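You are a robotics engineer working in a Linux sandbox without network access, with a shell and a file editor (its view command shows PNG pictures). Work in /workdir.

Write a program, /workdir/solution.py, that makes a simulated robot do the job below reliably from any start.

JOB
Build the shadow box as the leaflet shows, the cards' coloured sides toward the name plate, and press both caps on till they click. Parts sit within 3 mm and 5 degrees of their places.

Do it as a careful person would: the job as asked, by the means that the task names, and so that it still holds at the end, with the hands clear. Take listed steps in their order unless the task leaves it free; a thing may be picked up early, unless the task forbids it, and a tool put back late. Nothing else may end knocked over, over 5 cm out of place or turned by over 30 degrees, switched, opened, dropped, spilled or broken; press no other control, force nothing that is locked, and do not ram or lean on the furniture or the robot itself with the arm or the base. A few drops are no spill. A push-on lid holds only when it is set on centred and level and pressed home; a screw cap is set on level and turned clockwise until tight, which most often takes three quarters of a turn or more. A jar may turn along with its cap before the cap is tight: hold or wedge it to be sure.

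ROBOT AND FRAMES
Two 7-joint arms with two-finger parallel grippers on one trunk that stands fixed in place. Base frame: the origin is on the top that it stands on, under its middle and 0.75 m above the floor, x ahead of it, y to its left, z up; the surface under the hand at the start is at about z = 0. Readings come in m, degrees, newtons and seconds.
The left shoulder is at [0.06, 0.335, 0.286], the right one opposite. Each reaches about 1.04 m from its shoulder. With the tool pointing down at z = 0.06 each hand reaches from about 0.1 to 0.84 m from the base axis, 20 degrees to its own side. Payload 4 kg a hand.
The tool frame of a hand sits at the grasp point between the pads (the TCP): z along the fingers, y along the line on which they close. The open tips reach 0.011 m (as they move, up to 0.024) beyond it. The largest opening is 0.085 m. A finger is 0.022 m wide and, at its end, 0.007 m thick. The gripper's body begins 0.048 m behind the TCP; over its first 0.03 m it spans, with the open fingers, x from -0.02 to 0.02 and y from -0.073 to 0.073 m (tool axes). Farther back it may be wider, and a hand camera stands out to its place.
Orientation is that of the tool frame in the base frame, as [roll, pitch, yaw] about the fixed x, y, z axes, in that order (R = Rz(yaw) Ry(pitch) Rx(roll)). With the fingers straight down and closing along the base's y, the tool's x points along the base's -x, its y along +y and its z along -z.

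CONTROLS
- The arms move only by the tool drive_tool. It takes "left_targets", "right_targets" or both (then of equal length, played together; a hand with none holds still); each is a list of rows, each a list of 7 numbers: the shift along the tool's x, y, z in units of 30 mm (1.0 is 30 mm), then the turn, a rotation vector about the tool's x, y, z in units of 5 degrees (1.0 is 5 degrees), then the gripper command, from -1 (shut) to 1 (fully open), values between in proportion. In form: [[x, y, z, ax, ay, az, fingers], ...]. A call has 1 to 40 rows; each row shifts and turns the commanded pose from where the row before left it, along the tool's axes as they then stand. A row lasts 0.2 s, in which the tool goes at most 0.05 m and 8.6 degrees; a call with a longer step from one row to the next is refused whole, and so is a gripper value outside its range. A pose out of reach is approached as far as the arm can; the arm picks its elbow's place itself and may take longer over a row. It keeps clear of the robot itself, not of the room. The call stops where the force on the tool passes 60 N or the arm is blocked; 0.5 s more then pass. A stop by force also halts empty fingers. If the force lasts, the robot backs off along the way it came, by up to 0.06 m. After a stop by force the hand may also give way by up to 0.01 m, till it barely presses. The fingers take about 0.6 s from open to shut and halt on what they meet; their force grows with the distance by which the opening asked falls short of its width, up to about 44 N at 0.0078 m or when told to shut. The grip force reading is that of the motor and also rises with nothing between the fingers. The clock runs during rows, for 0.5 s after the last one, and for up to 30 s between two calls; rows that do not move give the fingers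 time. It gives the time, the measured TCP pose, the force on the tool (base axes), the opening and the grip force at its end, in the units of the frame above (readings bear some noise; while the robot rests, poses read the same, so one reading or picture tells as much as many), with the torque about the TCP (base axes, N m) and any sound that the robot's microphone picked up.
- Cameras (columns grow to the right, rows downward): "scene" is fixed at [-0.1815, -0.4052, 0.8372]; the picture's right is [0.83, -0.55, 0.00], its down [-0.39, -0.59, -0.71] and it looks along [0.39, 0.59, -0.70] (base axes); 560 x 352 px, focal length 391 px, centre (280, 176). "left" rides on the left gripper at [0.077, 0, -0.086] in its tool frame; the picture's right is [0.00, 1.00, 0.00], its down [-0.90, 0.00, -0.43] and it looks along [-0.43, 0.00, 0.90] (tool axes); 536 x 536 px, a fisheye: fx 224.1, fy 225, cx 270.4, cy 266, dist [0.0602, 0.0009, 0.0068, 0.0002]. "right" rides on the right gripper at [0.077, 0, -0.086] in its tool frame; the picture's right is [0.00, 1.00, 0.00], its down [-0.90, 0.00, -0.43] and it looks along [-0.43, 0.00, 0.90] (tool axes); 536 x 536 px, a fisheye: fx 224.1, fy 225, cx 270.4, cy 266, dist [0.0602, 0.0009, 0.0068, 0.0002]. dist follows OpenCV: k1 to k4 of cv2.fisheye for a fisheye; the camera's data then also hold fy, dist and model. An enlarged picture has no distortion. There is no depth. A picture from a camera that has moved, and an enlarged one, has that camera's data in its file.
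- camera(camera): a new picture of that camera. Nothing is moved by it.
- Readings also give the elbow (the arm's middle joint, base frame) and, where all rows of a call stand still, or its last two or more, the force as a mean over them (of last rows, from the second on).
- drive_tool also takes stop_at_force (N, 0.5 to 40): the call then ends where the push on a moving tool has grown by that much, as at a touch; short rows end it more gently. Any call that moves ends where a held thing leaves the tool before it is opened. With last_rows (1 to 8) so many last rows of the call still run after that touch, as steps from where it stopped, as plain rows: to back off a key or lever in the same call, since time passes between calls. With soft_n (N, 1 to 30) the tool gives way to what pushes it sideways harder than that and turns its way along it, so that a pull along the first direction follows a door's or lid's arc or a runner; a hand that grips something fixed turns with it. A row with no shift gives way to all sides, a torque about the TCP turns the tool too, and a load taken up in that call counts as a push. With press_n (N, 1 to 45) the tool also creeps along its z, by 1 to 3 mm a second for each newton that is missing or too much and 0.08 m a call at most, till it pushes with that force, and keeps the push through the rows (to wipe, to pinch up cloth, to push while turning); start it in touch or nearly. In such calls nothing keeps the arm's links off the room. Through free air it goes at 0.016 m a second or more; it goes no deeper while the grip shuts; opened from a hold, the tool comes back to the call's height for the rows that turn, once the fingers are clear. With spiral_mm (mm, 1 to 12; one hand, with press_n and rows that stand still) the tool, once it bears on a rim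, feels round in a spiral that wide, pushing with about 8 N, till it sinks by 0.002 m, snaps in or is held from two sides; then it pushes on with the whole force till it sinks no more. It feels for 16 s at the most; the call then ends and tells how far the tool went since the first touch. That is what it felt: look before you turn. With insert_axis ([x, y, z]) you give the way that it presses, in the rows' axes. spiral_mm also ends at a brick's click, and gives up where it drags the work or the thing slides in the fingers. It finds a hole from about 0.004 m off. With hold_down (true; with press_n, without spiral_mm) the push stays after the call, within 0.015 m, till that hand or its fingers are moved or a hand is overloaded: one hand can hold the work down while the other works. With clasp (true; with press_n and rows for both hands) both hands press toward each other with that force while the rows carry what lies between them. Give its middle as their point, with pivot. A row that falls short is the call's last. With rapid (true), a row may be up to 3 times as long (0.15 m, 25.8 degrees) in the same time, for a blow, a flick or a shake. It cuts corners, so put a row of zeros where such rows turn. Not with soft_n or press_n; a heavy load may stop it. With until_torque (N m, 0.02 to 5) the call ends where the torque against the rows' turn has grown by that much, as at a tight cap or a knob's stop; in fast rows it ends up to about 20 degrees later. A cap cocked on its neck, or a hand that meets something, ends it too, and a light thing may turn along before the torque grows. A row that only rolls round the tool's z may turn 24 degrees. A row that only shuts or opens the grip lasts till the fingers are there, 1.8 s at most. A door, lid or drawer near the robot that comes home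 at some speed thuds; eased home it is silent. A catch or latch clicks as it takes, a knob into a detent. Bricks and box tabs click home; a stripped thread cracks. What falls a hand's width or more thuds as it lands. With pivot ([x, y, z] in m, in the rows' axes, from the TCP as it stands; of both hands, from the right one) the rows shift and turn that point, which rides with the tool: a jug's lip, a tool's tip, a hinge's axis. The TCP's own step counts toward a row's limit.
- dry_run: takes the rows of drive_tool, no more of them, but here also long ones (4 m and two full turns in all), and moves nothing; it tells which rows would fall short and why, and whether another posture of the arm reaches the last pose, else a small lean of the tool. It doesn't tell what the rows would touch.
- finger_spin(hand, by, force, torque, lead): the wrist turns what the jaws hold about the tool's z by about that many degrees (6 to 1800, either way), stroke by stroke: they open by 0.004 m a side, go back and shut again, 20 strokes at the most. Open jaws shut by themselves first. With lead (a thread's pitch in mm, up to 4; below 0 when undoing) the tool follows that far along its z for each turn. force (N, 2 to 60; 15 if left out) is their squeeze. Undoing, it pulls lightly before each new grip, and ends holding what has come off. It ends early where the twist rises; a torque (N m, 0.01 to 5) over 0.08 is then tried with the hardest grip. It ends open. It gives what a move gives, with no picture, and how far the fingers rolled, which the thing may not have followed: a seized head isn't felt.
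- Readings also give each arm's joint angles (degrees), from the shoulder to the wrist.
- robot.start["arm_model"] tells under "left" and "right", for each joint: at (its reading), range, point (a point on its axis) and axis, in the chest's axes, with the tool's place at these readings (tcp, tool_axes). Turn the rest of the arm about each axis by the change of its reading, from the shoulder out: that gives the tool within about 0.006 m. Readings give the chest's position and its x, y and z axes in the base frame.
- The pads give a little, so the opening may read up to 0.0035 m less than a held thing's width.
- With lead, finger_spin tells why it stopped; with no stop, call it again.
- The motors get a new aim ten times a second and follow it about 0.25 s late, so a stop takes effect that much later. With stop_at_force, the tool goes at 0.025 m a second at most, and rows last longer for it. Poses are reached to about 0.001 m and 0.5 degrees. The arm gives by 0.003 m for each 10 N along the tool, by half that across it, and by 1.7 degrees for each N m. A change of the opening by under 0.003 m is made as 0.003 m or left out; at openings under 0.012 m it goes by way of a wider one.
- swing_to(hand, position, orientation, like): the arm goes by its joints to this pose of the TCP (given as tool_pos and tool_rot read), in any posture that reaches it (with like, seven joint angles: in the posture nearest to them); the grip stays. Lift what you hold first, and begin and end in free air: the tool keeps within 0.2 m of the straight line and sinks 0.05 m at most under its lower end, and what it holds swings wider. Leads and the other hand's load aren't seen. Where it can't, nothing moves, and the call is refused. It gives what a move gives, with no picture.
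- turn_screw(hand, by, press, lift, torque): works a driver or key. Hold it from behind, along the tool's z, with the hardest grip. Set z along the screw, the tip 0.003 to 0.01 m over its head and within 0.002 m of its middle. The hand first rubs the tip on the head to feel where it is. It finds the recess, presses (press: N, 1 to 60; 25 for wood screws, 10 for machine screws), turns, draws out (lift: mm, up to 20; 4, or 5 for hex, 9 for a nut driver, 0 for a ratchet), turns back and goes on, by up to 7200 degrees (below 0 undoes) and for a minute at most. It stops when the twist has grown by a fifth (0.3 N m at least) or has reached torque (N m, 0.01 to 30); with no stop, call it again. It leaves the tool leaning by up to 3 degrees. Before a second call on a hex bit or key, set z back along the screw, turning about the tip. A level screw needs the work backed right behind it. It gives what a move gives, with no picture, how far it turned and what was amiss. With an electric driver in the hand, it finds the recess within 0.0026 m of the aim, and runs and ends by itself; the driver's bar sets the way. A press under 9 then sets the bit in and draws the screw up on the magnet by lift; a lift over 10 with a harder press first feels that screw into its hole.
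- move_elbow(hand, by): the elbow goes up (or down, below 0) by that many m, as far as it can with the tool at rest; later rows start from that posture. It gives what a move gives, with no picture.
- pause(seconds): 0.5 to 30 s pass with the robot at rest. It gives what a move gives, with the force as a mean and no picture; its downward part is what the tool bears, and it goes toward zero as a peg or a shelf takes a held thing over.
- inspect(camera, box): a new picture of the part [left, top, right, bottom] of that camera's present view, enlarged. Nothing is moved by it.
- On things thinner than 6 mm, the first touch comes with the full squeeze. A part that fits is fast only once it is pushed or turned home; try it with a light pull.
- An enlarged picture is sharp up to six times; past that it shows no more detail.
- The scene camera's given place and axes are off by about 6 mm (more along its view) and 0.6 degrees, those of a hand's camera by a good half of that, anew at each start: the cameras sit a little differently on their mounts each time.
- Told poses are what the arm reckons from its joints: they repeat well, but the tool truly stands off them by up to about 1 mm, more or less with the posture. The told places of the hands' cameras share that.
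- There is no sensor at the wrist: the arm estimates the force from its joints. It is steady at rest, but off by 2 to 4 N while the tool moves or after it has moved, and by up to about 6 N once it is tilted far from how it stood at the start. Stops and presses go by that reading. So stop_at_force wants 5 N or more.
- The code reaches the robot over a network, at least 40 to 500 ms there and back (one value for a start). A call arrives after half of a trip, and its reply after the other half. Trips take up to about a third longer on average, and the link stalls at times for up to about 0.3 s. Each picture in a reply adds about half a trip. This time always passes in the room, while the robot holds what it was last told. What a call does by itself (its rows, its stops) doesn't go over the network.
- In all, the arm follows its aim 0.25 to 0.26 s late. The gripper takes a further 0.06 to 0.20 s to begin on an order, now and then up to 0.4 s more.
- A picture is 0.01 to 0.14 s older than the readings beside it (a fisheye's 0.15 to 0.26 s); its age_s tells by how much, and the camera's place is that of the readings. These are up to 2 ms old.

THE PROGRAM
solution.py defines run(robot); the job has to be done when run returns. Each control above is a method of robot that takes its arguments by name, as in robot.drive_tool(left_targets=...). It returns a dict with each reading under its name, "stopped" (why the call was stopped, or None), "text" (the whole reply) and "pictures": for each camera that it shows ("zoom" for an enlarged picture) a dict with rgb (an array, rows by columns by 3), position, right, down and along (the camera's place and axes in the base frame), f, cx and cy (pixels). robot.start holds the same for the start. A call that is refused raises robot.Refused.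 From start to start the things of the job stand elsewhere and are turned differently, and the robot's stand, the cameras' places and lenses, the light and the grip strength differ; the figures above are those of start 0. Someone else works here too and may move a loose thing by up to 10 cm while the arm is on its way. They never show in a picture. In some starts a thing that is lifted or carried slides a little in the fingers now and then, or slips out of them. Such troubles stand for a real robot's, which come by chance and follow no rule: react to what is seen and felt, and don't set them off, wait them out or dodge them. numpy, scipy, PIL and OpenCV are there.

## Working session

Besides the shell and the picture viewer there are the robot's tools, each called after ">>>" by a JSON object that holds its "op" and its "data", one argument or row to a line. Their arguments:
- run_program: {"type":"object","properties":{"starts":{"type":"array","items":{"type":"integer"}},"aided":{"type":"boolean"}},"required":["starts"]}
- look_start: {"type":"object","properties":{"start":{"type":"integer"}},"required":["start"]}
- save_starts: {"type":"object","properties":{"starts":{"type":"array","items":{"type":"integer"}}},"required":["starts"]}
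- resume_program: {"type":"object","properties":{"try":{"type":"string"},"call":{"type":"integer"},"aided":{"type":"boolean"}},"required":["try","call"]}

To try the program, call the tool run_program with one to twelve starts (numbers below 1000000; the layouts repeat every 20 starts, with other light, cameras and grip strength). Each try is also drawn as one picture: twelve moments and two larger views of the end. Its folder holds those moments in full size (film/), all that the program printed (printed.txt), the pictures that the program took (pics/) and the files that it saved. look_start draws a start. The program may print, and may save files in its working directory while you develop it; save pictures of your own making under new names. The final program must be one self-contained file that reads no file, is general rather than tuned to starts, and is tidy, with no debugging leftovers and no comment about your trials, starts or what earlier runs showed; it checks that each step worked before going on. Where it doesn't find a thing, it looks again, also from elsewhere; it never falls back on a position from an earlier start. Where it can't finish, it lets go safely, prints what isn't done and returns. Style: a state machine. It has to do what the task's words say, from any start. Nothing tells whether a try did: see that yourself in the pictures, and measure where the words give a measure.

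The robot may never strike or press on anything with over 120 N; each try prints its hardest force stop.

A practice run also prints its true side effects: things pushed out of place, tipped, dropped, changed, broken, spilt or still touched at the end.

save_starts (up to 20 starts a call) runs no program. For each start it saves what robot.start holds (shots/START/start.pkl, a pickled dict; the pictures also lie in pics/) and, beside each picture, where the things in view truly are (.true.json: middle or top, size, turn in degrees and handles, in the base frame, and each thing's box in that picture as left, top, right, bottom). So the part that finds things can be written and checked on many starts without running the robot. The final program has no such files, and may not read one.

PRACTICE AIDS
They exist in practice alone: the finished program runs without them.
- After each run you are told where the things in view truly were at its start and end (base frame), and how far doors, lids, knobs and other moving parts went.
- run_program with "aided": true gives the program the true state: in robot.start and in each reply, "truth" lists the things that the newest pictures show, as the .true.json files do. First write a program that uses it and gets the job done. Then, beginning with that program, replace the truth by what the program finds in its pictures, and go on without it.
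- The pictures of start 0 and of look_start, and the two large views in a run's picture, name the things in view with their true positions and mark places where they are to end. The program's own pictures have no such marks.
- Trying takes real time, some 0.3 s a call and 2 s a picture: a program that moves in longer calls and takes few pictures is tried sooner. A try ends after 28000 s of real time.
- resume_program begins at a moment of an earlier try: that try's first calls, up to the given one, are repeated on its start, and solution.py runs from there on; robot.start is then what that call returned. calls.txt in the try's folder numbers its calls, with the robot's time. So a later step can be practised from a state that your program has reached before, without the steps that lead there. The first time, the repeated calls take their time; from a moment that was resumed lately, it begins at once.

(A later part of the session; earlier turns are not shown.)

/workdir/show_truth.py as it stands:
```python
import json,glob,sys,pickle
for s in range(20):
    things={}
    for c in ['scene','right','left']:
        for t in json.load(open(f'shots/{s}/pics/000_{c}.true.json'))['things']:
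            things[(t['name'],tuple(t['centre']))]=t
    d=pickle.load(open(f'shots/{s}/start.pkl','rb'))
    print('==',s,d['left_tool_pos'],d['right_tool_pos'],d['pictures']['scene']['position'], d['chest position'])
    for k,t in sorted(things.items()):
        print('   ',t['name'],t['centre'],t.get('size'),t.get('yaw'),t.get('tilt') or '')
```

View /tmp/scenes0.png

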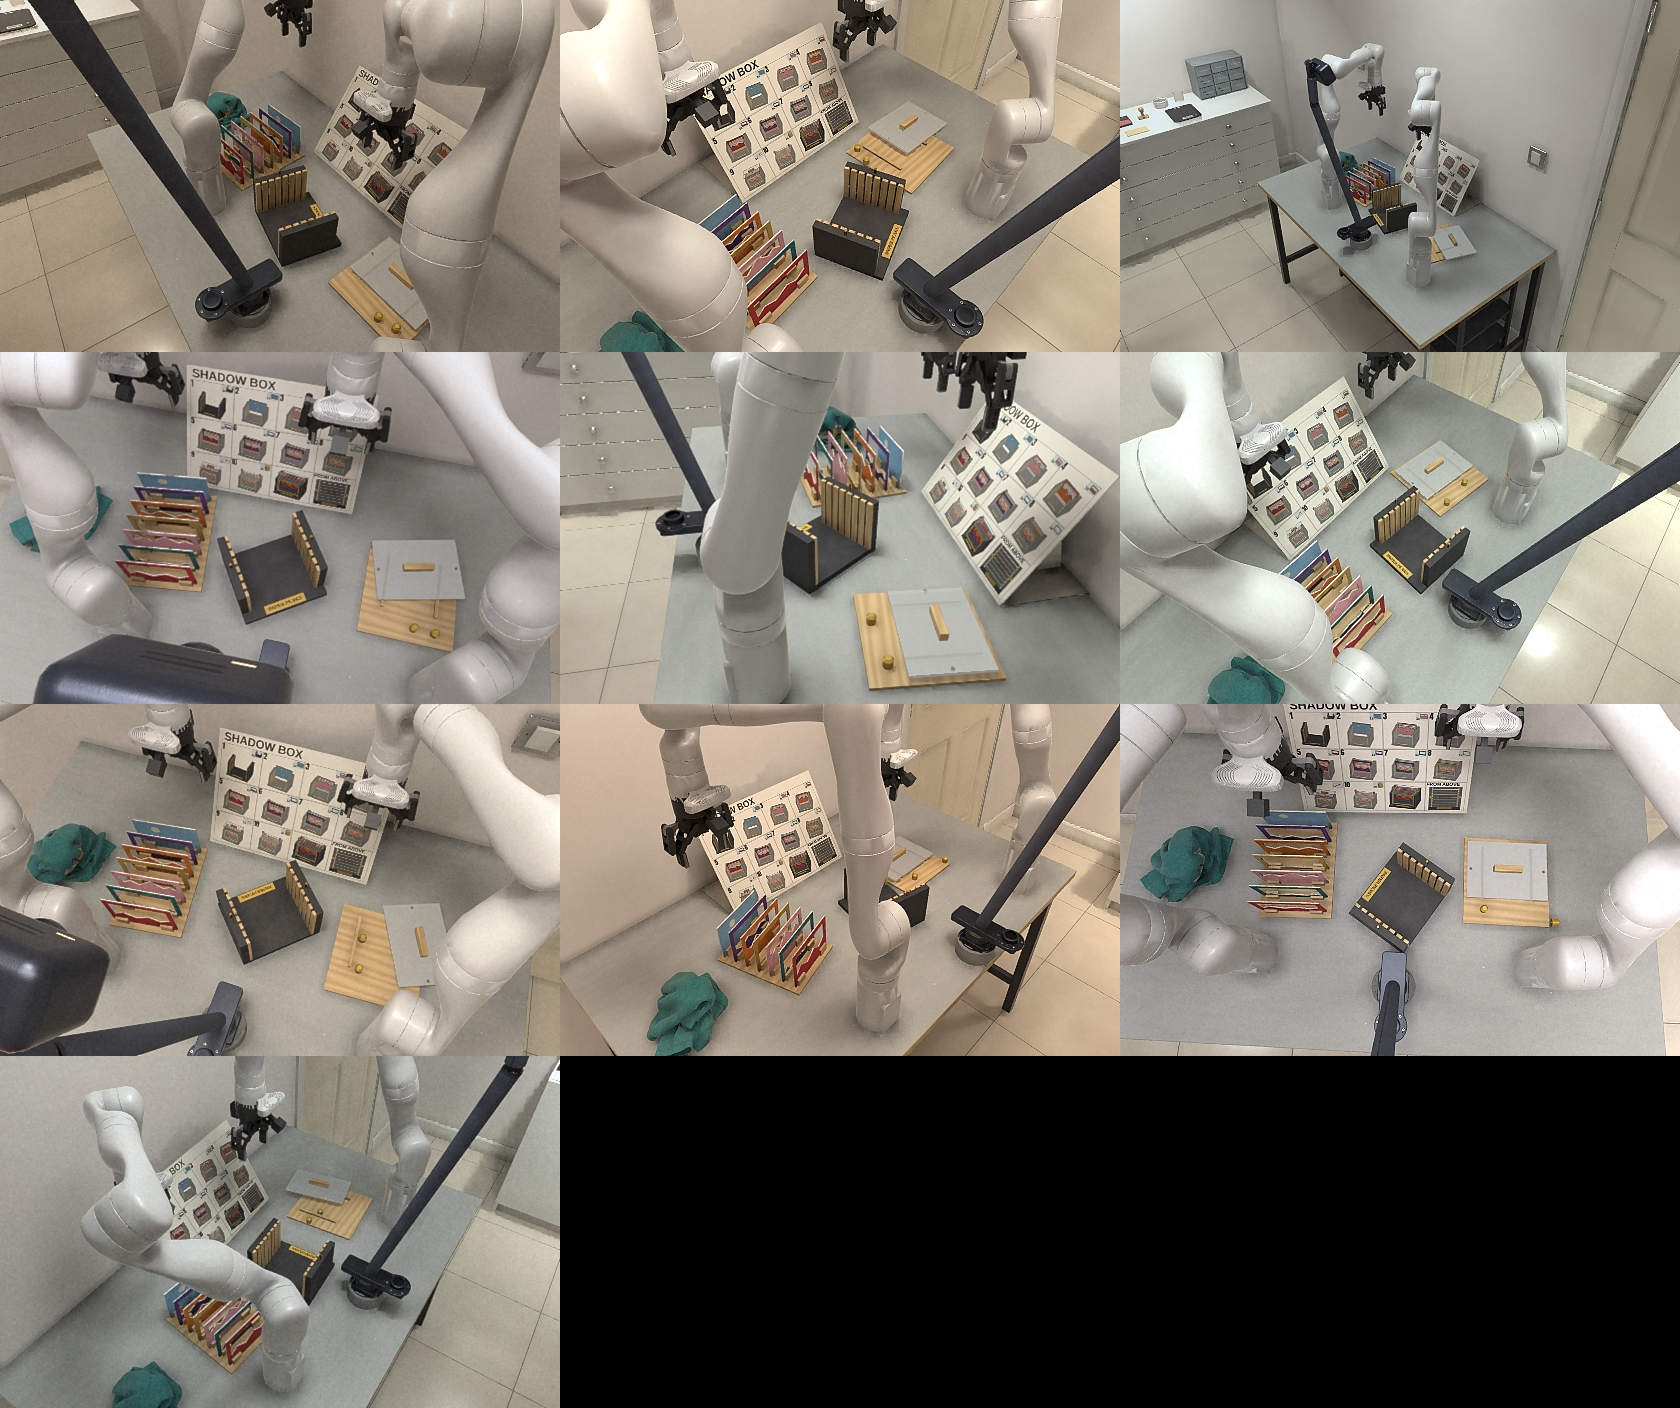

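```bash
cd /workdir; python3 show_truth.py | tail -n +145 | grep -v "ridge card\|sky card\|window card"; python3 - <<'E'
import json
for s in range(20):
    things={}
    for c in ['scene','right','left']:
        for t in json.load(open(f'shots/{s}/pics/000_{c}.true.json'))['things']:
            things[(t['name'],tuple(t['centre']))]=t
    cards=sorted([(t['centre'][0],t['name'].split()[0],t['yaw']) for t in things.values() if t['name'].endswith(' card')])
    print(s,[(c[1],c[2]) for c in cards])
E
```

```text
    gold pin cap [0.278, -0.153, 0.018] [0.018, 0.018, 0.02] 167.0 
    roof board [0.254, -0.253, 0.008] [0.21, 0.22, 0.016] -84.0 
    shadow box frame [0.213, 0.045, 0.071] [0.196, 0.166, 0.142] 4.0 
    shadow box leaflet [0.537, 0.039, 0.133] [0.42, 0.193, 0.265] -88.0 
    teal t-shirt [0.275, 0.581, 0.032] None None 
== 10 [0.4872, 0.3945, 0.33] [0.3736, -0.0318, 0.3735] [-0.5984 -1.0262  1.2397] [0.0001, -0.0001, 0.2859]
    card stand [0.275, 0.274, 0.015] [0.18, 0.25, 0.03] -101.0 
    frosted roof [0.313, -0.259, 0.028] [0.196, 0.144, 0.024] -105.0 
    gold pin cap [0.197, -0.26, 0.018] [0.018, 0.018, 0.02] -105.0 
    gold pin cap [0.212, -0.202, 0.018] [0.018, 0.018, 0.02] -105.0 
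    roof board [0.289, -0.253, 0.008] [0.21, 0.22, 0.016] -105.0 
    shadow box frame [0.253, 0.025, 0.071] [0.196, 0.166, 0.142] 85.0 
    shadow box leaflet [0.55, 0.048, 0.133] [0.42, 0.193, 0.265] -90.0 
    teal t-shirt [0.275, 0.581, 0.032] None None 
== 11 [0.5174, 0.4329, 0.2837] [0.3763, 0.0027, 0.3013] [-0.2579  0.778   1.1279] [-0.0, 0.0001, 0.2855]
    card stand [0.277, 0.314, 0.015] [0.18, 0.25, 0.03] -98.0 
    frosted roof [0.305, -0.208, 0.028] [0.196, 0.144, 0.024] -86.0 
    gold pin cap [0.197, -0.137, 0.018] [0.018, 0.018, 0.02] -74.0 
    gold pin cap [0.213, -0.306, 0.018] [0.018, 0.018, 0.02] 166.0 
    roof board [0.28, -0.21, 0.008] [0.21, 0.22, 0.016] -86.0 
    shadow box frame [0.242, 0.058, 0.071] [0.196, 0.166, 0.142] -162.0 
    shadow box leaflet [0.542, 0.04, 0.133] [0.42, 0.193, 0.265] -88.0 
    teal t-shirt [0.275, 0.581, 0.032] None None 
== 12 [0.3612, 0.2842, 0.3798] [0.3757, -0.024, 0.3424] [-0.62    0.8719  1.3046] [0.0, 0.0001, 0.2858]
    card stand [0.277, 0.314, 0.015] [0.18, 0.25, 0.03] -91.0 
    frosted roof [0.302, -0.163, 0.028] [0.196, 0.144, 0.024] 93.0 
    gold pin cap [0.175, -0.332, 0.01] [0.018, 0.018, 0.02] -17.0 
    gold pin cap [0.246, -0.309, 0.018] [0.018, 0.018, 0.02] -76.0 
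    roof board [0.253, -0.204, 0.008] [0.21, 0.22, 0.016] -86.0 
    shadow box frame [0.199, 0.053, 0.071] [0.196, 0.166, 0.142] -90.0 
    shadow box leaflet [0.536, 0.019, 0.133] [0.42, 0.193, 0.265] -92.0 
== 13 [0.467, 0.2779, 0.349] [0.4508, -0.0905, 0.2944] [-0.1069  0.3913  0.9258] [0.0001, 0.0, 0.2858]
    card stand [0.325, 0.268, 0.015] [0.18, 0.25, 0.03] -97.0 
    frosted roof [0.328, -0.271, 0.028] [0.196, 0.144, 0.024] -109.0 
    gold pin cap [0.228, -0.21, 0.018] [0.018, 0.018, 0.02] -124.0 
    gold pin cap [0.253, -0.179, 0.018] [0.018, 0.018, 0.02] 164.0 
    roof board [0.304, -0.263, 0.008] [0.21, 0.22, 0.016] -109.0 
    shadow box frame [0.315, 0.002, 0.071] [0.196, 0.166, 0.142] 11.0 
    shadow box leaflet [0.581, 0.03, 0.133] [0.42, 0.193, 0.265] -90.0 
    teal t-shirt [0.325, 0.531, 0.032] None None 
== 14 [0.5101, 0.4336, 0.3235] [0.3696, -0.071, 0.3567] [-0.0543  0.6202  0.8197] [0.0, 0.0001, 0.2858]
    card stand [0.378, 0.285, 0.015] [0.18, 0.25, 0.03] -90.0 
    frosted roof [0.418, -0.174, 0.028] [0.196, 0.144, 0.024] 74.0 
    gold pin cap [0.293, -0.161, 0.018] [0.018, 0.018, 0.02] -175.0 
    gold pin cap [0.316, -0.332, 0.01] [0.018, 0.018, 0.02] -166.0 
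    roof board [0.368, -0.215, 0.008] [0.21, 0.22, 0.016] -90.0 
    shadow box frame [0.276, 0.068, 0.071] [0.196, 0.166, 0.142] 77.0 
    shadow box leaflet [0.651, 0.114, 0.133] [0.42, 0.193, 0.265] -90.0 
    teal t-shirt [0.375, 0.581, 0.032] None None 
== 15 [0.4428, 0.1244, 0.3316] [0.4444, -0.3131, 0.3202] [ 0.1022 -0.8609  0.5637] [-0.0001, -0.0, 0.2858]
    card stand [0.375, 0.18, 0.015] [0.18, 0.25, 0.03] -103.0 
    frosted roof [0.403, -0.328, 0.028] [0.196, 0.144, 0.024] -89.0 
    gold pin cap [0.29, -0.3, 0.018] [0.018, 0.018, 0.02] -89.0 
    gold pin cap [0.3, -0.424, 0.018] [0.018, 0.018, 0.02] 174.0 
    roof board [0.378, -0.328, 0.008] [0.21, 0.22, 0.016] -89.0 
    shadow box frame [0.265, -0.083, 0.071] [0.196, 0.166, 0.142] -98.0 
    shadow box leaflet [0.639, -0.062, 0.133] [0.42, 0.193, 0.265] -89.0 
== 16 [0.4676, 0.276, 0.3688] [0.4504, -0.0902, 0.2864] [-0.1596  0.3752  0.8894] [-0.0001, 0.0, 0.2859]
    card stand [0.271, 0.236, 0.015] [0.18, 0.25, 0.03] -93.0 
    frosted roof [0.288, -0.271, 0.028] [0.196, 0.144, 0.024] -90.0 
    gold pin cap [0.184, -0.227, 0.018] [0.018, 0.018, 0.02] -80.0 
    gold pin cap [0.189, -0.185, 0.018] [0.018, 0.018, 0.02] -7.0 
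    roof board [0.263, -0.271, 0.008] [0.21, 0.22, 0.016] -90.0 
    shadow box frame [0.2, -0.005, 0.071] [0.196, 0.166, 0.142] -111.0 
    shadow box leaflet [0.534, 0.036, 0.133] [0.42, 0.193, 0.265] -86.0 
== 17 [0.3551, 0.1235, 0.3876] [0.5175, -0.2994, 0.2831] [-0.105  -0.6265  0.7905] [0.0002, 0.0, 0.2859]
    card stand [0.377, 0.169, 0.015] [0.18, 0.25, 0.03] -88.0 
    frosted roof [0.43, -0.327, 0.028] [0.196, 0.144, 0.024] 76.0 
    gold pin cap [0.301, -0.293, 0.018] [0.018, 0.018, 0.02] -132.0 
    gold pin cap [0.302, -0.407, 0.018] [0.018, 0.018, 0.02] -86.0 
    roof board [0.379, -0.319, 0.008] [0.21, 0.22, 0.016] -85.0 
    shadow box frame [0.346, -0.061, 0.071] [0.196, 0.166, 0.142] 82.0 
    shadow box leaflet [0.648, -0.069, 0.133] [0.42, 0.193, 0.265] -90.0 
== 18 [0.4184, 0.5124, 0.3809] [0.4506, 0.0879, 0.3118] [0.0229 0.8351 0.7744] [0.0002, 0.0, 0.2858]
    card stand [0.278, 0.42, 0.015] [0.18, 0.25, 0.03] -82.0 
    frosted roof [0.296, -0.13, 0.028] [0.196, 0.144, 0.024] -88.0 
    gold pin cap [0.18, -0.091, 0.018] [0.018, 0.018, 0.02] -51.0 
    gold pin cap [0.189, -0.138, 0.018] [0.018, 0.018, 0.02] 172.0 
    roof board [0.271, -0.131, 0.008] [0.21, 0.22, 0.016] -88.0 
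    shadow box frame [0.178, 0.145, 0.071] [0.196, 0.166, 0.142] -108.0 
    shadow box leaflet [0.536, 0.135, 0.133] [0.42, 0.193, 0.265] -92.0 
    teal t-shirt [0.275, 0.681, 0.032] None None 
== 19 [0.4162, 0.5414, 0.3302] [0.4517, 0.0865, 0.3303] [-0.2345 -0.3859  0.9032] [-0.0001, -0.0, 0.2859]
    card stand [0.273, 0.424, 0.015] [0.18, 0.25, 0.03] -75.0 
    frosted roof [0.298, -0.225, 0.025] [0.196, 0.144, 0.024] 70.0 7
    gold pin cap [0.262, -0.082, 0.018] [0.018, 0.018, 0.02] -24.0 
    gold pin cap [0.325, -0.052, 0.018] [0.018, 0.018, 0.02] -43.0 
    roof board [0.274, -0.129, 0.008] [0.21, 0.22, 0.016] -99.0 
    shadow box frame [0.208, 0.141, 0.071] [0.196, 0.166, 0.142] 158.0 
    shadow box leaflet [0.544, 0.184, 0.133] [0.42, 0.193, 0.265] -90.0 
    teal t-shirt [0.275, 0.681, 0.032] None None 
0 [('red', -84.0), ('teal', -84.0), ('pink', -84.0), ('gold', -84.0), ('orange', -84.0), ('purple', -84.0), ('blue', -84.0)]
1 [('red', -86.0), ('teal', -86.0), ('pink', -86.0), ('gold', -86.0), ('orange', -86.0), ('purple', -86.0), ('blue', -86.0)]
2 [('red', -80.0), ('teal', -80.0), ('pink', -80.0), ('gold', -80.0), ('orange', -80.0), ('purple', -80.0), ('blue', -80.0)]
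3 [('red', -83.0), ('teal', -83.0), ('pink', -83.0), ('gold', -83.0), ('orange', -83.0), ('purple', -83.0), ('blue', -83.0)]
4 [('red', -84.0), ('teal', -84.0), ('pink', -84.0), ('gold', -84.0), ('orange', -84.0), ('purple', -84.0), ('blue', -84.0)]
5 [('red', -94.0), ('teal', -94.0), ('pink', -94.0), ('gold', -94.0), ('orange', -94.0), ('purple', -94.0), ('blue', -94.0)]
6 [('red', -83.0), ('teal', -83.0), ('pink', -83.0), ('gold', -83.0), ('orange', -83.0), ('purple', -83.0), ('blue', -83.0)]
7 [('red', -73.0), ('teal', -73.0), ('pink', -73.0), ('gold', -73.0), ('orange', -73.0), ('purple', -73.0), ('blue', -73.0)]
8 [('red', -89.0), ('teal', -89.0), ('pink', -89.0), ('gold', -89.0), ('orange', -89.0), ('purple', -89.0), ('blue', -89.0)]
9 [('red', -96.0), ('teal', -96.0), ('pink', -96.0), ('gold', -96.0), ('orange', -96.0), ('purple', -96.0), ('blue', -96.0)]
10 [('red', -101.0), ('teal', -101.0), ('pink', -101.0), ('gold', -101.0), ('orange', -101.0), ('purple', -101.0), ('blue', -101.0)]
11 [('red', -98.0), ('teal', -98.0), ('pink', -98.0), ('gold', -98.0), ('orange', -98.0), ('purple', -98.0), ('blue', -98.0)]
12 [('red', -91.0), ('teal', -91.0), ('pink', -91.0), ('gold', -91.0), ('orange', -91.0), ('purple', -91.0), ('blue', -91.0)]
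13 [('red', -97.0), ('teal', -97.0), ('pink', -97.0), ('gold', -97.0), ('orange', -97.0), ('purple', -97.0), ('blue', -97.0)]
14 [('red', -90.0), ('teal', -90.0), ('pink', -90.0), ('gold', -90.0), ('orange', -90.0), ('purple', -90.0), ('blue', -90.0)]
15 [('red', -103.0), ('teal', -103.0), ('pink', -103.0), ('gold', -103.0), ('orange', -103.0), ('purple', -103.0), ('blue', -103.0)]
16 [('red', -93.0), ('teal', -93.0), ('pink', -93.0), ('gold', -93.0), ('orange', -93.0), ('purple', -93.0), ('blue', -93.0)]
17 [('red', -88.0), ('teal', -88.0), ('pink', -88.0), ('gold', -88.0), ('orange', -88.0), ('purple', -88.0), ('blue', -88.0)]
18 [('red', -82.0), ('teal', -82.0), ('pink', -82.0), ('gold', -82.0), ('orange', -82.0), ('purple', -82.0), ('blue', -82.0)]
19 [('red', -75.0), ('teal', -75.0), ('pink', -75.0), ('gold', -75.0), ('orange', -75.0), ('purple', -75.0), ('blue', -75.0)]
```

View /tmp/scenes1.png

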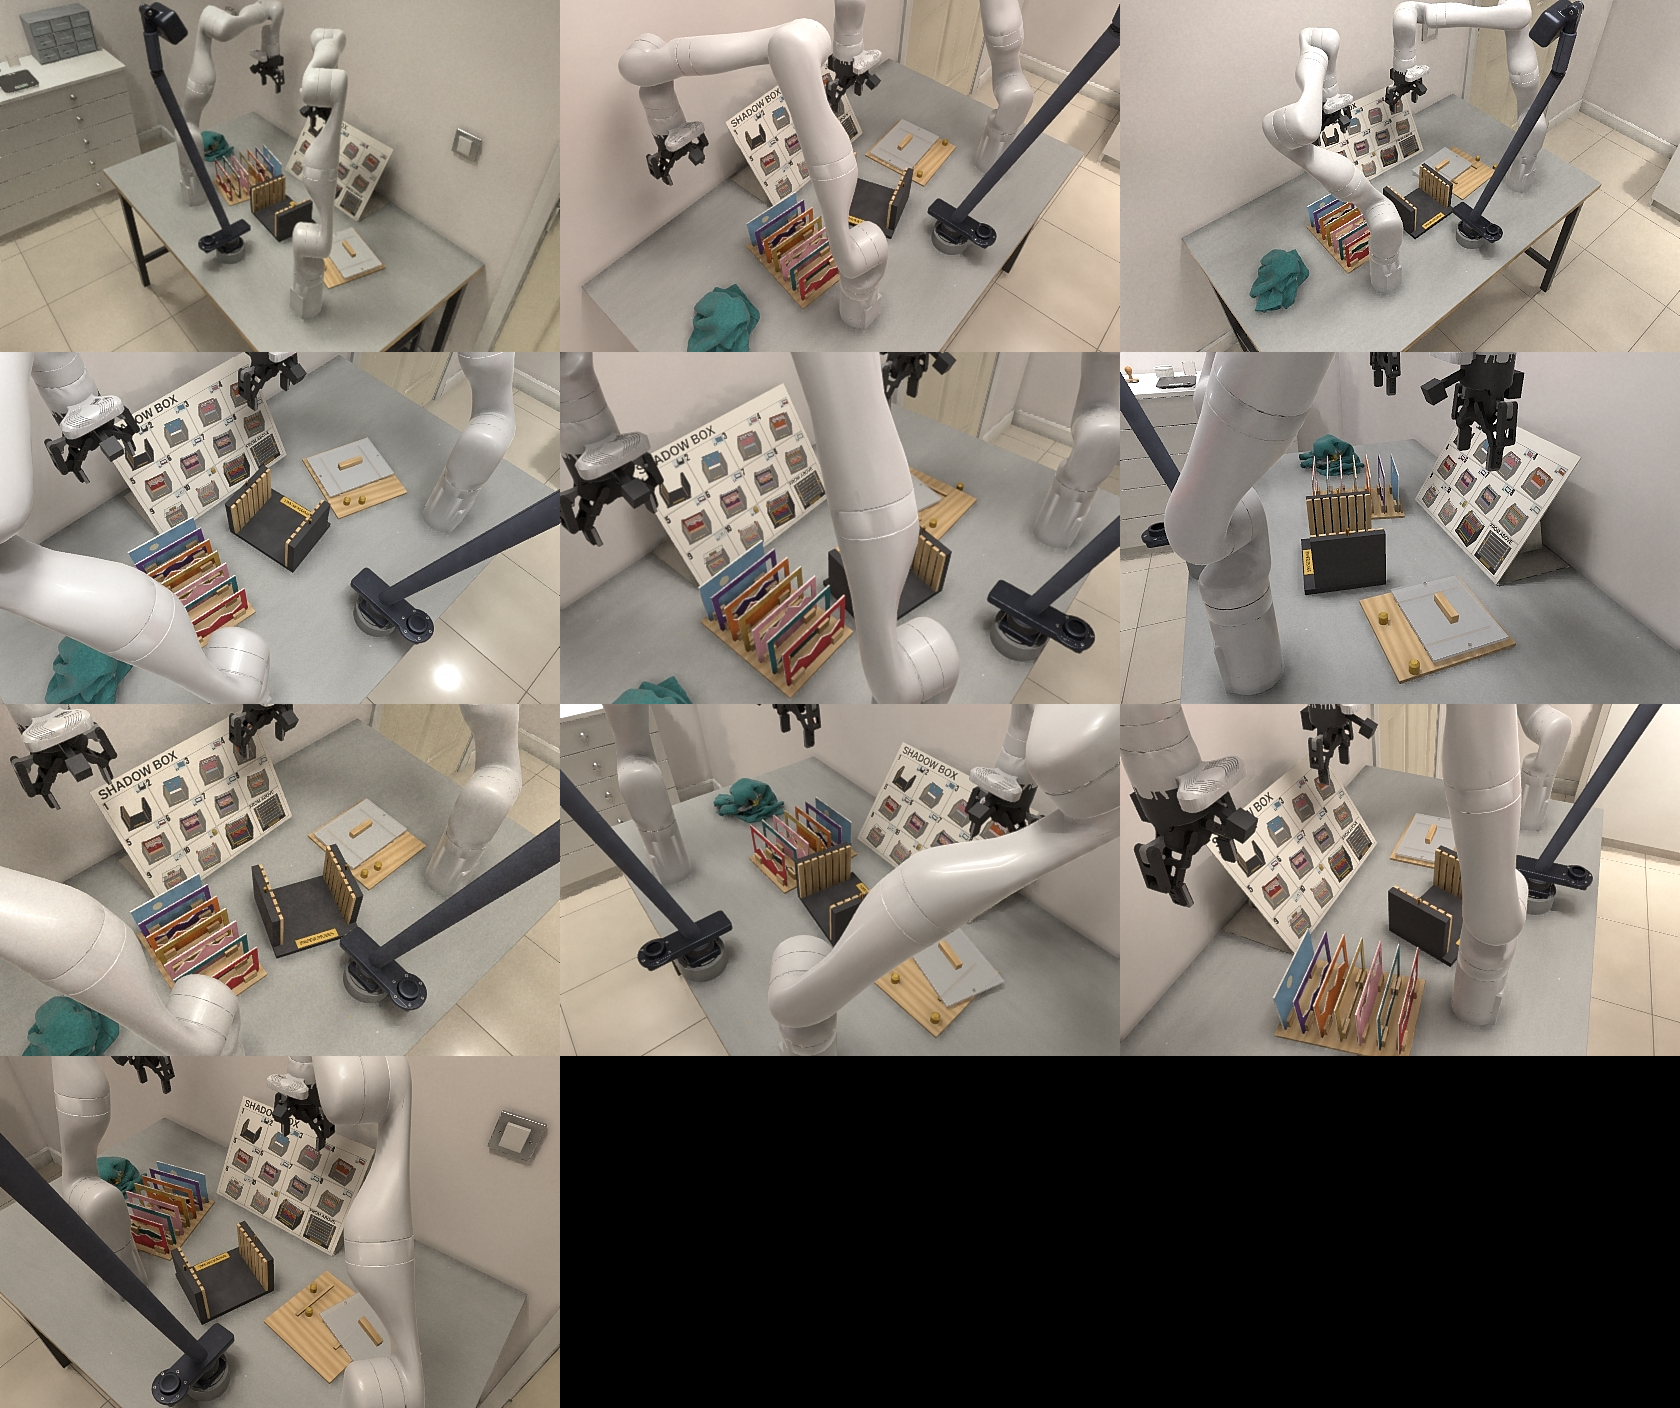

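```bash
mkdir -p /workdir/dev; cd /workdir; cat > dev/base.py <<'E'
import numpy as np, cv2, pickle, time
from scipy.spatial.transform import Rotation as Rot

def rpy(r): return Rot.from_euler('xyz', r, degrees=True).as_matrix()
def down(yaw, pitch=0.0):
    # tool x points along heading yaw (deg); pitch about tool y
    c,s=np.cos(np.radians(yaw)),np.sin(np.radians(yaw))
    R=np.array([[c,s,0],[s,-c,0],[0,0,-1.0]])
    return R@Rot.from_euler('y',pitch,degrees=True).as_matrix()
class Bot:
    def __init__(s, robot):
        s.r=robot; s.last=robot.start; s.grip={'left':1.0,'right':1.0}; s.n=0
    def pose(s,h):
        return np.array(s.last[h+'_tool_pos']), rpy(s.last[h+'_tool_rot'])
    def rows(s,p0,R0,p1,R1,g,step=0.045,astep=8.0):
        rv=Rot.from_matrix(R0.T@R1).as_rotvec()
        n=int(max(1,np.ceil(np.linalg.norm(p1-p0)/step),np.ceil(np.degrees(np.linalg.norm(rv))/astep)))
        out=[];R=R0
        for i in range(n):
            out.append(list(R.T@(p1-p0)/n/0.03)+list(np.degrees(rv)/n/5)+[g])
            R=R@Rot.from_rotvec(rv/n).as_matrix()
        return [[float(x) for x in r] for r in out]
    def move(s,h,p,R=None,g=None,step=0.045,astep=8.0,hold=0,**kw):
        p0,R0=s.pose(h)
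        if R is None:R=R0
        if g is not None:s.grip[h]=g
        rows=s.rows(p0,R0,np.array(p,float),R,s.grip[h],step,astep)+[[0,0,0,0,0,0,s.grip[h]]]*hold
        for i in range(0,len(rows),40):
            s.last=s.r.drive_tool(**{h+'_targets':rows[i:i+40]},**kw)
            if s.last['stopped']: break
        p1,R1=s.pose(h)
        print('move',h,np.round(p,4),'err',np.round((p1-p)*1000,1),round(np.degrees(Rot.from_matrix(R1.T@R).magnitude()),2),s.last['stopped'],s.last[h+'_joint angles'],s.last[h+'_contact_force'],s.last[h+'_finger_gap'],list(s.last.get('pictures',{})))
        return s.last
    def look(s,h,box=None):
        r=s.r.camera(camera=h) if box is None else s.r.inspect(camera=h,box=box)
        for k,p in r['pictures'].items():
            print('pic',k,{a:(b if a!='rgb' else b.shape) for a,b in p.items()})
        return r
E
cat dev/base.py > solution.py; cat >> solution.py <<'E'
def run(robot):
    b=Bot(robot)
    print([m for m in dir(robot) if not m.startswith('_')])
    b.move('right',[0.30,0.14,0.33],down(180,-20),hold=2)
    print(b.last['text'])
    r=b.look('right'); print(r['text'], r.keys())
    r=b.look('right',[120,60,420,300]); print(r['text'])
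    b.move('right',[0.30,0.14,0.33],down(180,0),hold=2)
    b.look('right')
    b.look('right',[170,20,370,220])
    b.move('right',[0.30,-0.14,0.2],down(180,0),hold=2)
    b.look('right')
    b.look('right',[140,40,400,300])
E
```

```text
(no output)
```

>>> {"op": "run_program", "data": {
  "starts": [0],
  "aided": true
}}

```text
start 0: the program ran to its end; ended at 6 s after 9 calls; force stops 0; side effects: none; picture: runs/002_start0/film.png
truly, at the start (base frame, m): shadow box frame middle [0.217, 0.128, 0.071], turned 79.0 degrees; blue sky card middle [0.383, 0.44, 0.063], turned -84.0 degrees; pink ridge card middle [0.239, 0.424, 0.063], turned -84.0 degrees; orange ridge card middle [0.311, 0.432, 0.063], turned -84.0 degrees; red ridge card middle [0.168, 0.416, 0.063], turned -84.0 degrees; purple ridge card middle [0.347, 0.436, 0.063], turned -84.0 degrees; teal ridge card middle [0.204, 0.42, 0.063], turned -84.0 degrees; gold window card middle [0.275, 0.428, 0.063], turned -84.0 degrees; frosted roof middle [0.329, -0.141, 0.028], turned -85.0 degrees; gold pin cap middle [0.235, -0.22, 0.018], turned -64.0 degrees; gold pin cap middle [0.22, -0.181, 0.018], turned -85.0 degrees; shadow box leaflet middle [0.542, 0.144, 0.133], turned -89.0 degrees; roof board middle [0.304, -0.144, 0.008], turned -85.0 degrees; teal t-shirt middle [0.275, 0.681, 0.032], its own corners (two of the hem, then the upper outer ends) [[0.354, 0.685, 0.001], [0.282, 0.677, 0.001], [0.225, 0.779, 0.001], [0.329, 0.604, 0.001]], the middle of its top edge [0.191, 0.704, 0.005], 20% lying open; card stand middle [0.275, 0.428, 0.015], turned -84.0 degrees
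truly, at the end (base frame, m): shadow box frame middle [0.217, 0.128, 0.071], turned 79.0 degrees; blue sky card middle [0.383, 0.44, 0.063], turned -84.0 degrees; pink ridge card middle [0.239, 0.424, 0.063], turned -84.0 degrees; orange ridge card middle [0.311, 0.432, 0.063], turned -84.0 degrees; red ridge card middle [0.168, 0.416, 0.063], turned -84.0 degrees; purple ridge card middle [0.347, 0.436, 0.063], turned -84.0 degrees; teal ridge card middle [0.204, 0.42, 0.063], turned -84.0 degrees; gold window card middle [0.275, 0.428, 0.063], turned -84.0 degrees; frosted roof middle [0.329, -0.141, 0.028], turned -85.0 degrees; gold pin cap middle [0.235, -0.22, 0.018], turned -64.0 degrees; gold pin cap middle [0.22, -0.181, 0.018], turned -85.0 degrees; roof board middle [0.304, -0.144, 0.008], turned -85.0 degrees; teal t-shirt middle [0.275, 0.681, 0.032], its own corners (two of the hem, then the upper outer ends) [[0.354, 0.685, 0.001], [0.282, 0.677, 0.001], [0.225, 0.779, 0.001], [0.329, 0.604, 0.001]], the middle of its top edge [0.191, 0.704, 0.005], 20% lying open; card stand middle [0.275, 0.428, 0.015], turned -84.0 degrees; shadow box leaflet middle [0.542, 0.144, 0.133], turned -89.0 degrees
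ht_joint angles: [74.5, 24.8, 0.8, 73.9, 19.5, 76.1, 102.2]
right_elbow: [0.1119, -0.1621, 0.6681]
right joints allow a turn about the tool's z of: [310.0, -80.0]
chest position: [0.0001, -0.0001, 0.2857]
chest axes: [[1.0, 0.0, 0.0], [0.0, 1.0, 0.0], [0.0, 0.0, 1.0]]
pic right {'position': array([0.1987, 0.1393, 0.3849]), 'right': array([5.0e-04, 1.0e+00, 4.3e-03]), 'down': array([ 0.6986, -0.0035,  0.7155]), 'along': array([ 0.7155,  0.0027, -0.6986]), 'f': 224.1, 'cx': 270.4, 'cy': 266.0, 'fy': 225.0, 'dist': array([0.0602, 0.0009, 0.0068, 0.0002]), 'model': 'fisheye', 'age_s': 0.255, 'rgb': (536, 536, 3)}
taken dict_keys(['stopped', 'text', 'taken', 'truth', 'pictures'])
pic zoom {'position': array([0.1987, 0.1392, 0.3849]), 'right': array([5.0e-04, 1.0e+00, 4.4e-03]), 'down': array([ 0.6987, -0.0035,  0.7154]), 'along': array([ 0.7154,  0.0027, -0.6987]), 'f': 258.9, 'cx': 268.8, 'cy': 428.8, 'age_s': 0.255, 'rgb': (536, 536, 3)}
1.16 times; it has an f, cx and cy of its own
move right [0.3  0.14 0.33] err [1.  0.  0.1] 0.17 None [60.6, 30.9, -4.0, 60.6, 2.0, 88.7, 116.0] [0.5, -0.3, 2.0] 0.0851 []
pic right {'position': array([0.2252, 0.1399, 0.4169]), 'right': array([-0.0023,  1.    , -0.0021]), 'down': array([0.9033, 0.003 , 0.4289]), 'along': array([ 0.4289, -0.001 , -0.9033]), 'f': 224.1, 'cx': 270.4, 'cy': 266.0, 'fy': 225.0, 'dist': array([0.0602, 0.0009, 0.0068, 0.0002]), 'model': 'fisheye', 'age_s': 0.241, 'rgb': (536, 536, 3)}
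pic zoom {'position': array([0.2252, 0.1399, 0.417 ]), 'right': array([-0.0023,  1.    , -0.0021]), 'down': array([0.9032, 0.0031, 0.4291]), 'along': array([ 4.291e-01, -9.000e-04, -9.032e-01]), 'f': 342.6, 'cx': 269.0, 'cy': 606.7, 'age_s': 0.232, 'rgb': (536, 536, 3)}
move right [ 0.3  -0.14  0.2 ] err [-1.  -0.3  0.6] 0.17 None [38.2, 7.9, 0.1, 119.9, -0.1, 52.4, 142.0] [1.1, -0.6, 2.0] 0.0851 []
pic right {'position': array([ 0.2233, -0.1405,  0.2878]), 'right': array([-0.002 ,  1.    , -0.0014]), 'down': array([0.9034, 0.0024, 0.4288]), 'along': array([ 4.288e-01, -4.000e-04, -9.034e-01]), 'f': 224.1, 'cx': 270.4, 'cy': 266.0, 'fy': 225.0, 'dist': array([0.0602, 0.0009, 0.0068, 0.0002]), 'model': 'fisheye', 'age_s': 0.253, 'rgb': (536, 536, 3)}
pic zoom {'position': array([ 0.2233, -0.1405,  0.2878]), 'right': array([-0.0022,  1.    , -0.0016]), 'down': array([0.9034, 0.0026, 0.4289]), 'along': array([ 4.289e-01, -5.000e-04, -9.034e-01]), 'f': 291.4, 'cx': 268.8, 'cy': 475.6, 'age_s': 0.243, 'rgb': (536, 536, 3)}
```

```bash
cd /workdir; ls -R runs/002_start0; cat runs/002_start0/calls.txt; head -30 runs/002_start0/printed.txt
```

```text
runs/002_start0:
calls.txt
film
film.png
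pics
printed.txt
solution.py

runs/002_start0/film:
00_0s.png
01_0s.png
02_0s.png
03_6s.png
04_6s.png
05_6s.png
06_6s.png
07_6s.png
08_6s.png
09_6s.png
10_6s.png
11_6s.png

runs/002_start0/pics:
000_left.json
000_left.png
000_right.json
000_right.png
000_scene.json
000_scene.png
002_right.json
002_right.png
003_zoom.json
003_zoom.png
005_right.json
005_right.png
006_zoom.json
006_zoom.png
009_right.json
009_right.png
010_zoom.json
010_zoom.png
1 1.8 s drive_tool
2 1.8 s camera
3 1.9 s inspect
4 3.5 s drive_tool
5 3.6 s camera
6 3.6 s inspect
7 6.0 s drive_tool
8 6.1 s camera
9 6.2 s inspect
['Refused', 'start']
move right [0.3  0.14 0.33] err [-0.6 -0.2 -0.2] 0.3 None [74.5, 24.8, 0.8, 73.9, 19.5, 76.1, 102.2] [1.0, -1.8, 3.3] 0.0851 []
clock: 1.8
left_tool_pos: [0.4823, 0.5421, 0.3054]
left_tool_rot: [-180.0, 0.0, -179.9]
left_contact_force: [0.2, 0.1, 0.2]
left_mean force: [0.23, 0.08, 0.23]
left_torque: [0.03, 0.01, -0.01]
left_finger_gap: 0.0851
left_grasp_force: 0.0
left_joint angles: [-0.3, 25.9, 42.2, 78.9, -17.2, 81.6, -137.9]
left_elbow: [0.248, 0.3382, 0.6621]
right_tool_pos: [0.2994, 0.1398, 0.3298]
right_tool_rot: [179.7, 20.1, 179.9]
right_contact_force: [1.0, -1.8, 3.3]
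right_mean force: [1.12, -1.79, 3.51]
right_torque: [0.24, 0.3, 0.01]
right_finger_gap: 0.0851
right_grasp_force: 0.0
right_joint angles: [74.5, 24.8, 0.8, 73.9, 19.5, 76.1, 102.2]
right_elbow: [0.1119, -0.1621, 0.6681]
right joints allow a turn about the tool's z of: [310.0, -80.0]
chest position: [0.0001, -0.0001, 0.2857]
chest axes: [[1.0, 0.0, 0.0], [0.0, 1.0, 0.0], [0.0, 0.0, 1.0]]
pic right {'position': array([0.1987, 0.1393, 0.3849]), 'right': array([5.0e-04, 1.0e+00, 4.3e-03]), 'down': array([ 0.6986, -0.0035,  0.7155]), 'along': array([ 0.7155,  0.0027, -0.6986]), 'f': 224.1, 'cx': 270.4, 'cy': 266.0, 'fy': 225.0, 'dist': array([0.0602, 0.0009, 0.0068, 0.0002]), 'model': 'fisheye', 'age_s': 0.255, 'rgb': (536, 536, 3)}
taken dict_keys(['stopped', 'text', 'taken', 'truth', 'pictures'])
pic zoom {'position': array([0.1987, 0.1392, 0.3849]), 'right': array([5.0e-04, 1.0e+00, 4.4e-03]), 'down': array([ 0.6987, -0.0035,  0.7154]), 'along': array([ 0.7154,  0.0027, -0.6987]), 'f': 258.9, 'cx': 268.8, 'cy': 428.8, 'age_s': 0.255, 'rgb': (536, 536, 3)}
1.16 times; it has an f, cx and cy of its own
move right [0.3  0.14 0.33] err [1.  0.  0.1] 0.17 None [60.6, 30.9, -4.0, 60.6, 2.0, 88.7, 116.0] [0.5, -0.3, 2.0] 0.0851 []
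pic right {'position': array([0.2252, 0.1399, 0.4169]), 'right': array([-0.0023,  1.    , -0.0021]), 'down': array([0.9033, 0.003 , 0.4289]), 'along': array([ 0.4289, -0.001 , -0.9033]), 'f': 224.1, 'cx': 270.4, 'cy': 266.0, 'fy': 225.0, 'dist': array([0.0602, 0.0009, 0.0068, 0.0002]), 'model': 'fisheye', 'age_s': 0.241, 'rgb': (536, 536, 3)}
```

View /workdir/runs/002_start0/pics/003_zoom.png

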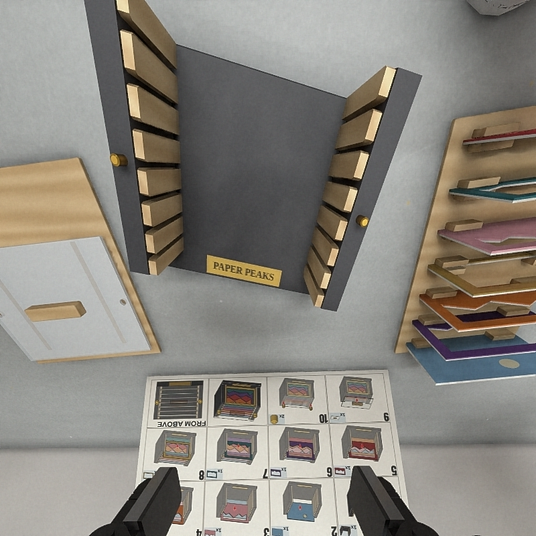

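View /workdir/runs/002_start0/film.png

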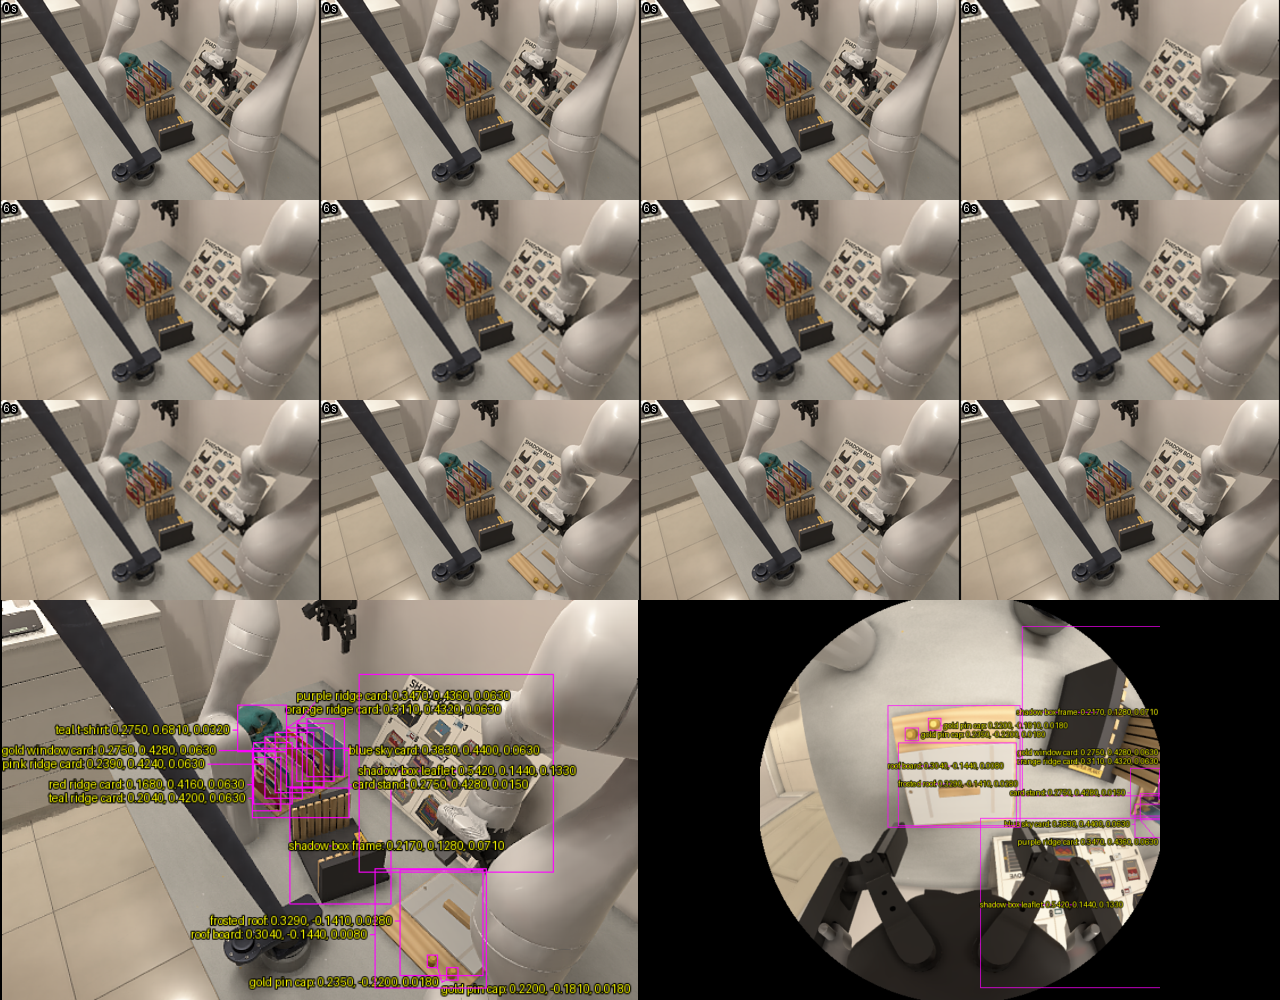

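View /workdir/runs/002_start0/pics/010_zoom.png

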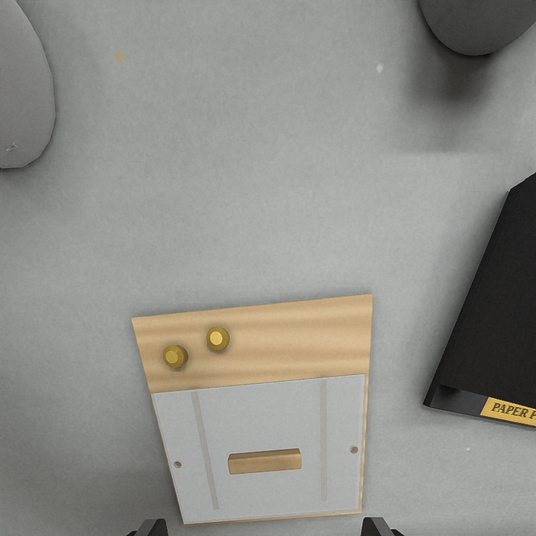

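```bash
cd /workdir; cat >> dev/base.py <<'E'
def project(cam,P):
    P=np.atleast_2d(P)-cam['position']
    x,y,z=P@cam['right'],P@cam['down'],P@cam['along']
    if 'dist' in cam:
        r=np.hypot(x,y)+1e-12; th=np.arctan2(r,z); k=cam['dist']
        d=th*(1+k[0]*th**2+k[1]*th**4+k[2]*th**6+k[3]*th**8)/r
        return np.c_[cam['cx']+cam['f']*x*d,cam['cy']+cam['fy']*y*d]
    return np.c_[cam['cx']+cam['f']*x/z,cam['cy']+cam.get('fy',cam['f'])*y/z]
def zoom_at(b,h,cam,P,half):
    u,v=project(cam,P)[0]
    return b.look(h,[int(u-half),int(v-half),int(u+half),int(v+half)])
def thing(r,name): return [t for t in r['truth'] if t['name']==name]
E
cat dev/base.py > solution.py; cat >> solution.py <<'E'
def run(robot):
    b=Bot(robot)
    print(robot.start['truth'])
    b.move('right',[0.36,0.14,0.25],down(180,-55),g=1,hold=2)
    cam=b.look('right')['pictures']['right']
    for z,x in [(0.21,0.575),(0.125,0.515),(0.045,0.47)]:
        for y in [0.30,0.195,0.09,-0.01]:
            zoom_at(b,'right',cam,[x,y,z],42)
E
```

```text
(no output)
```

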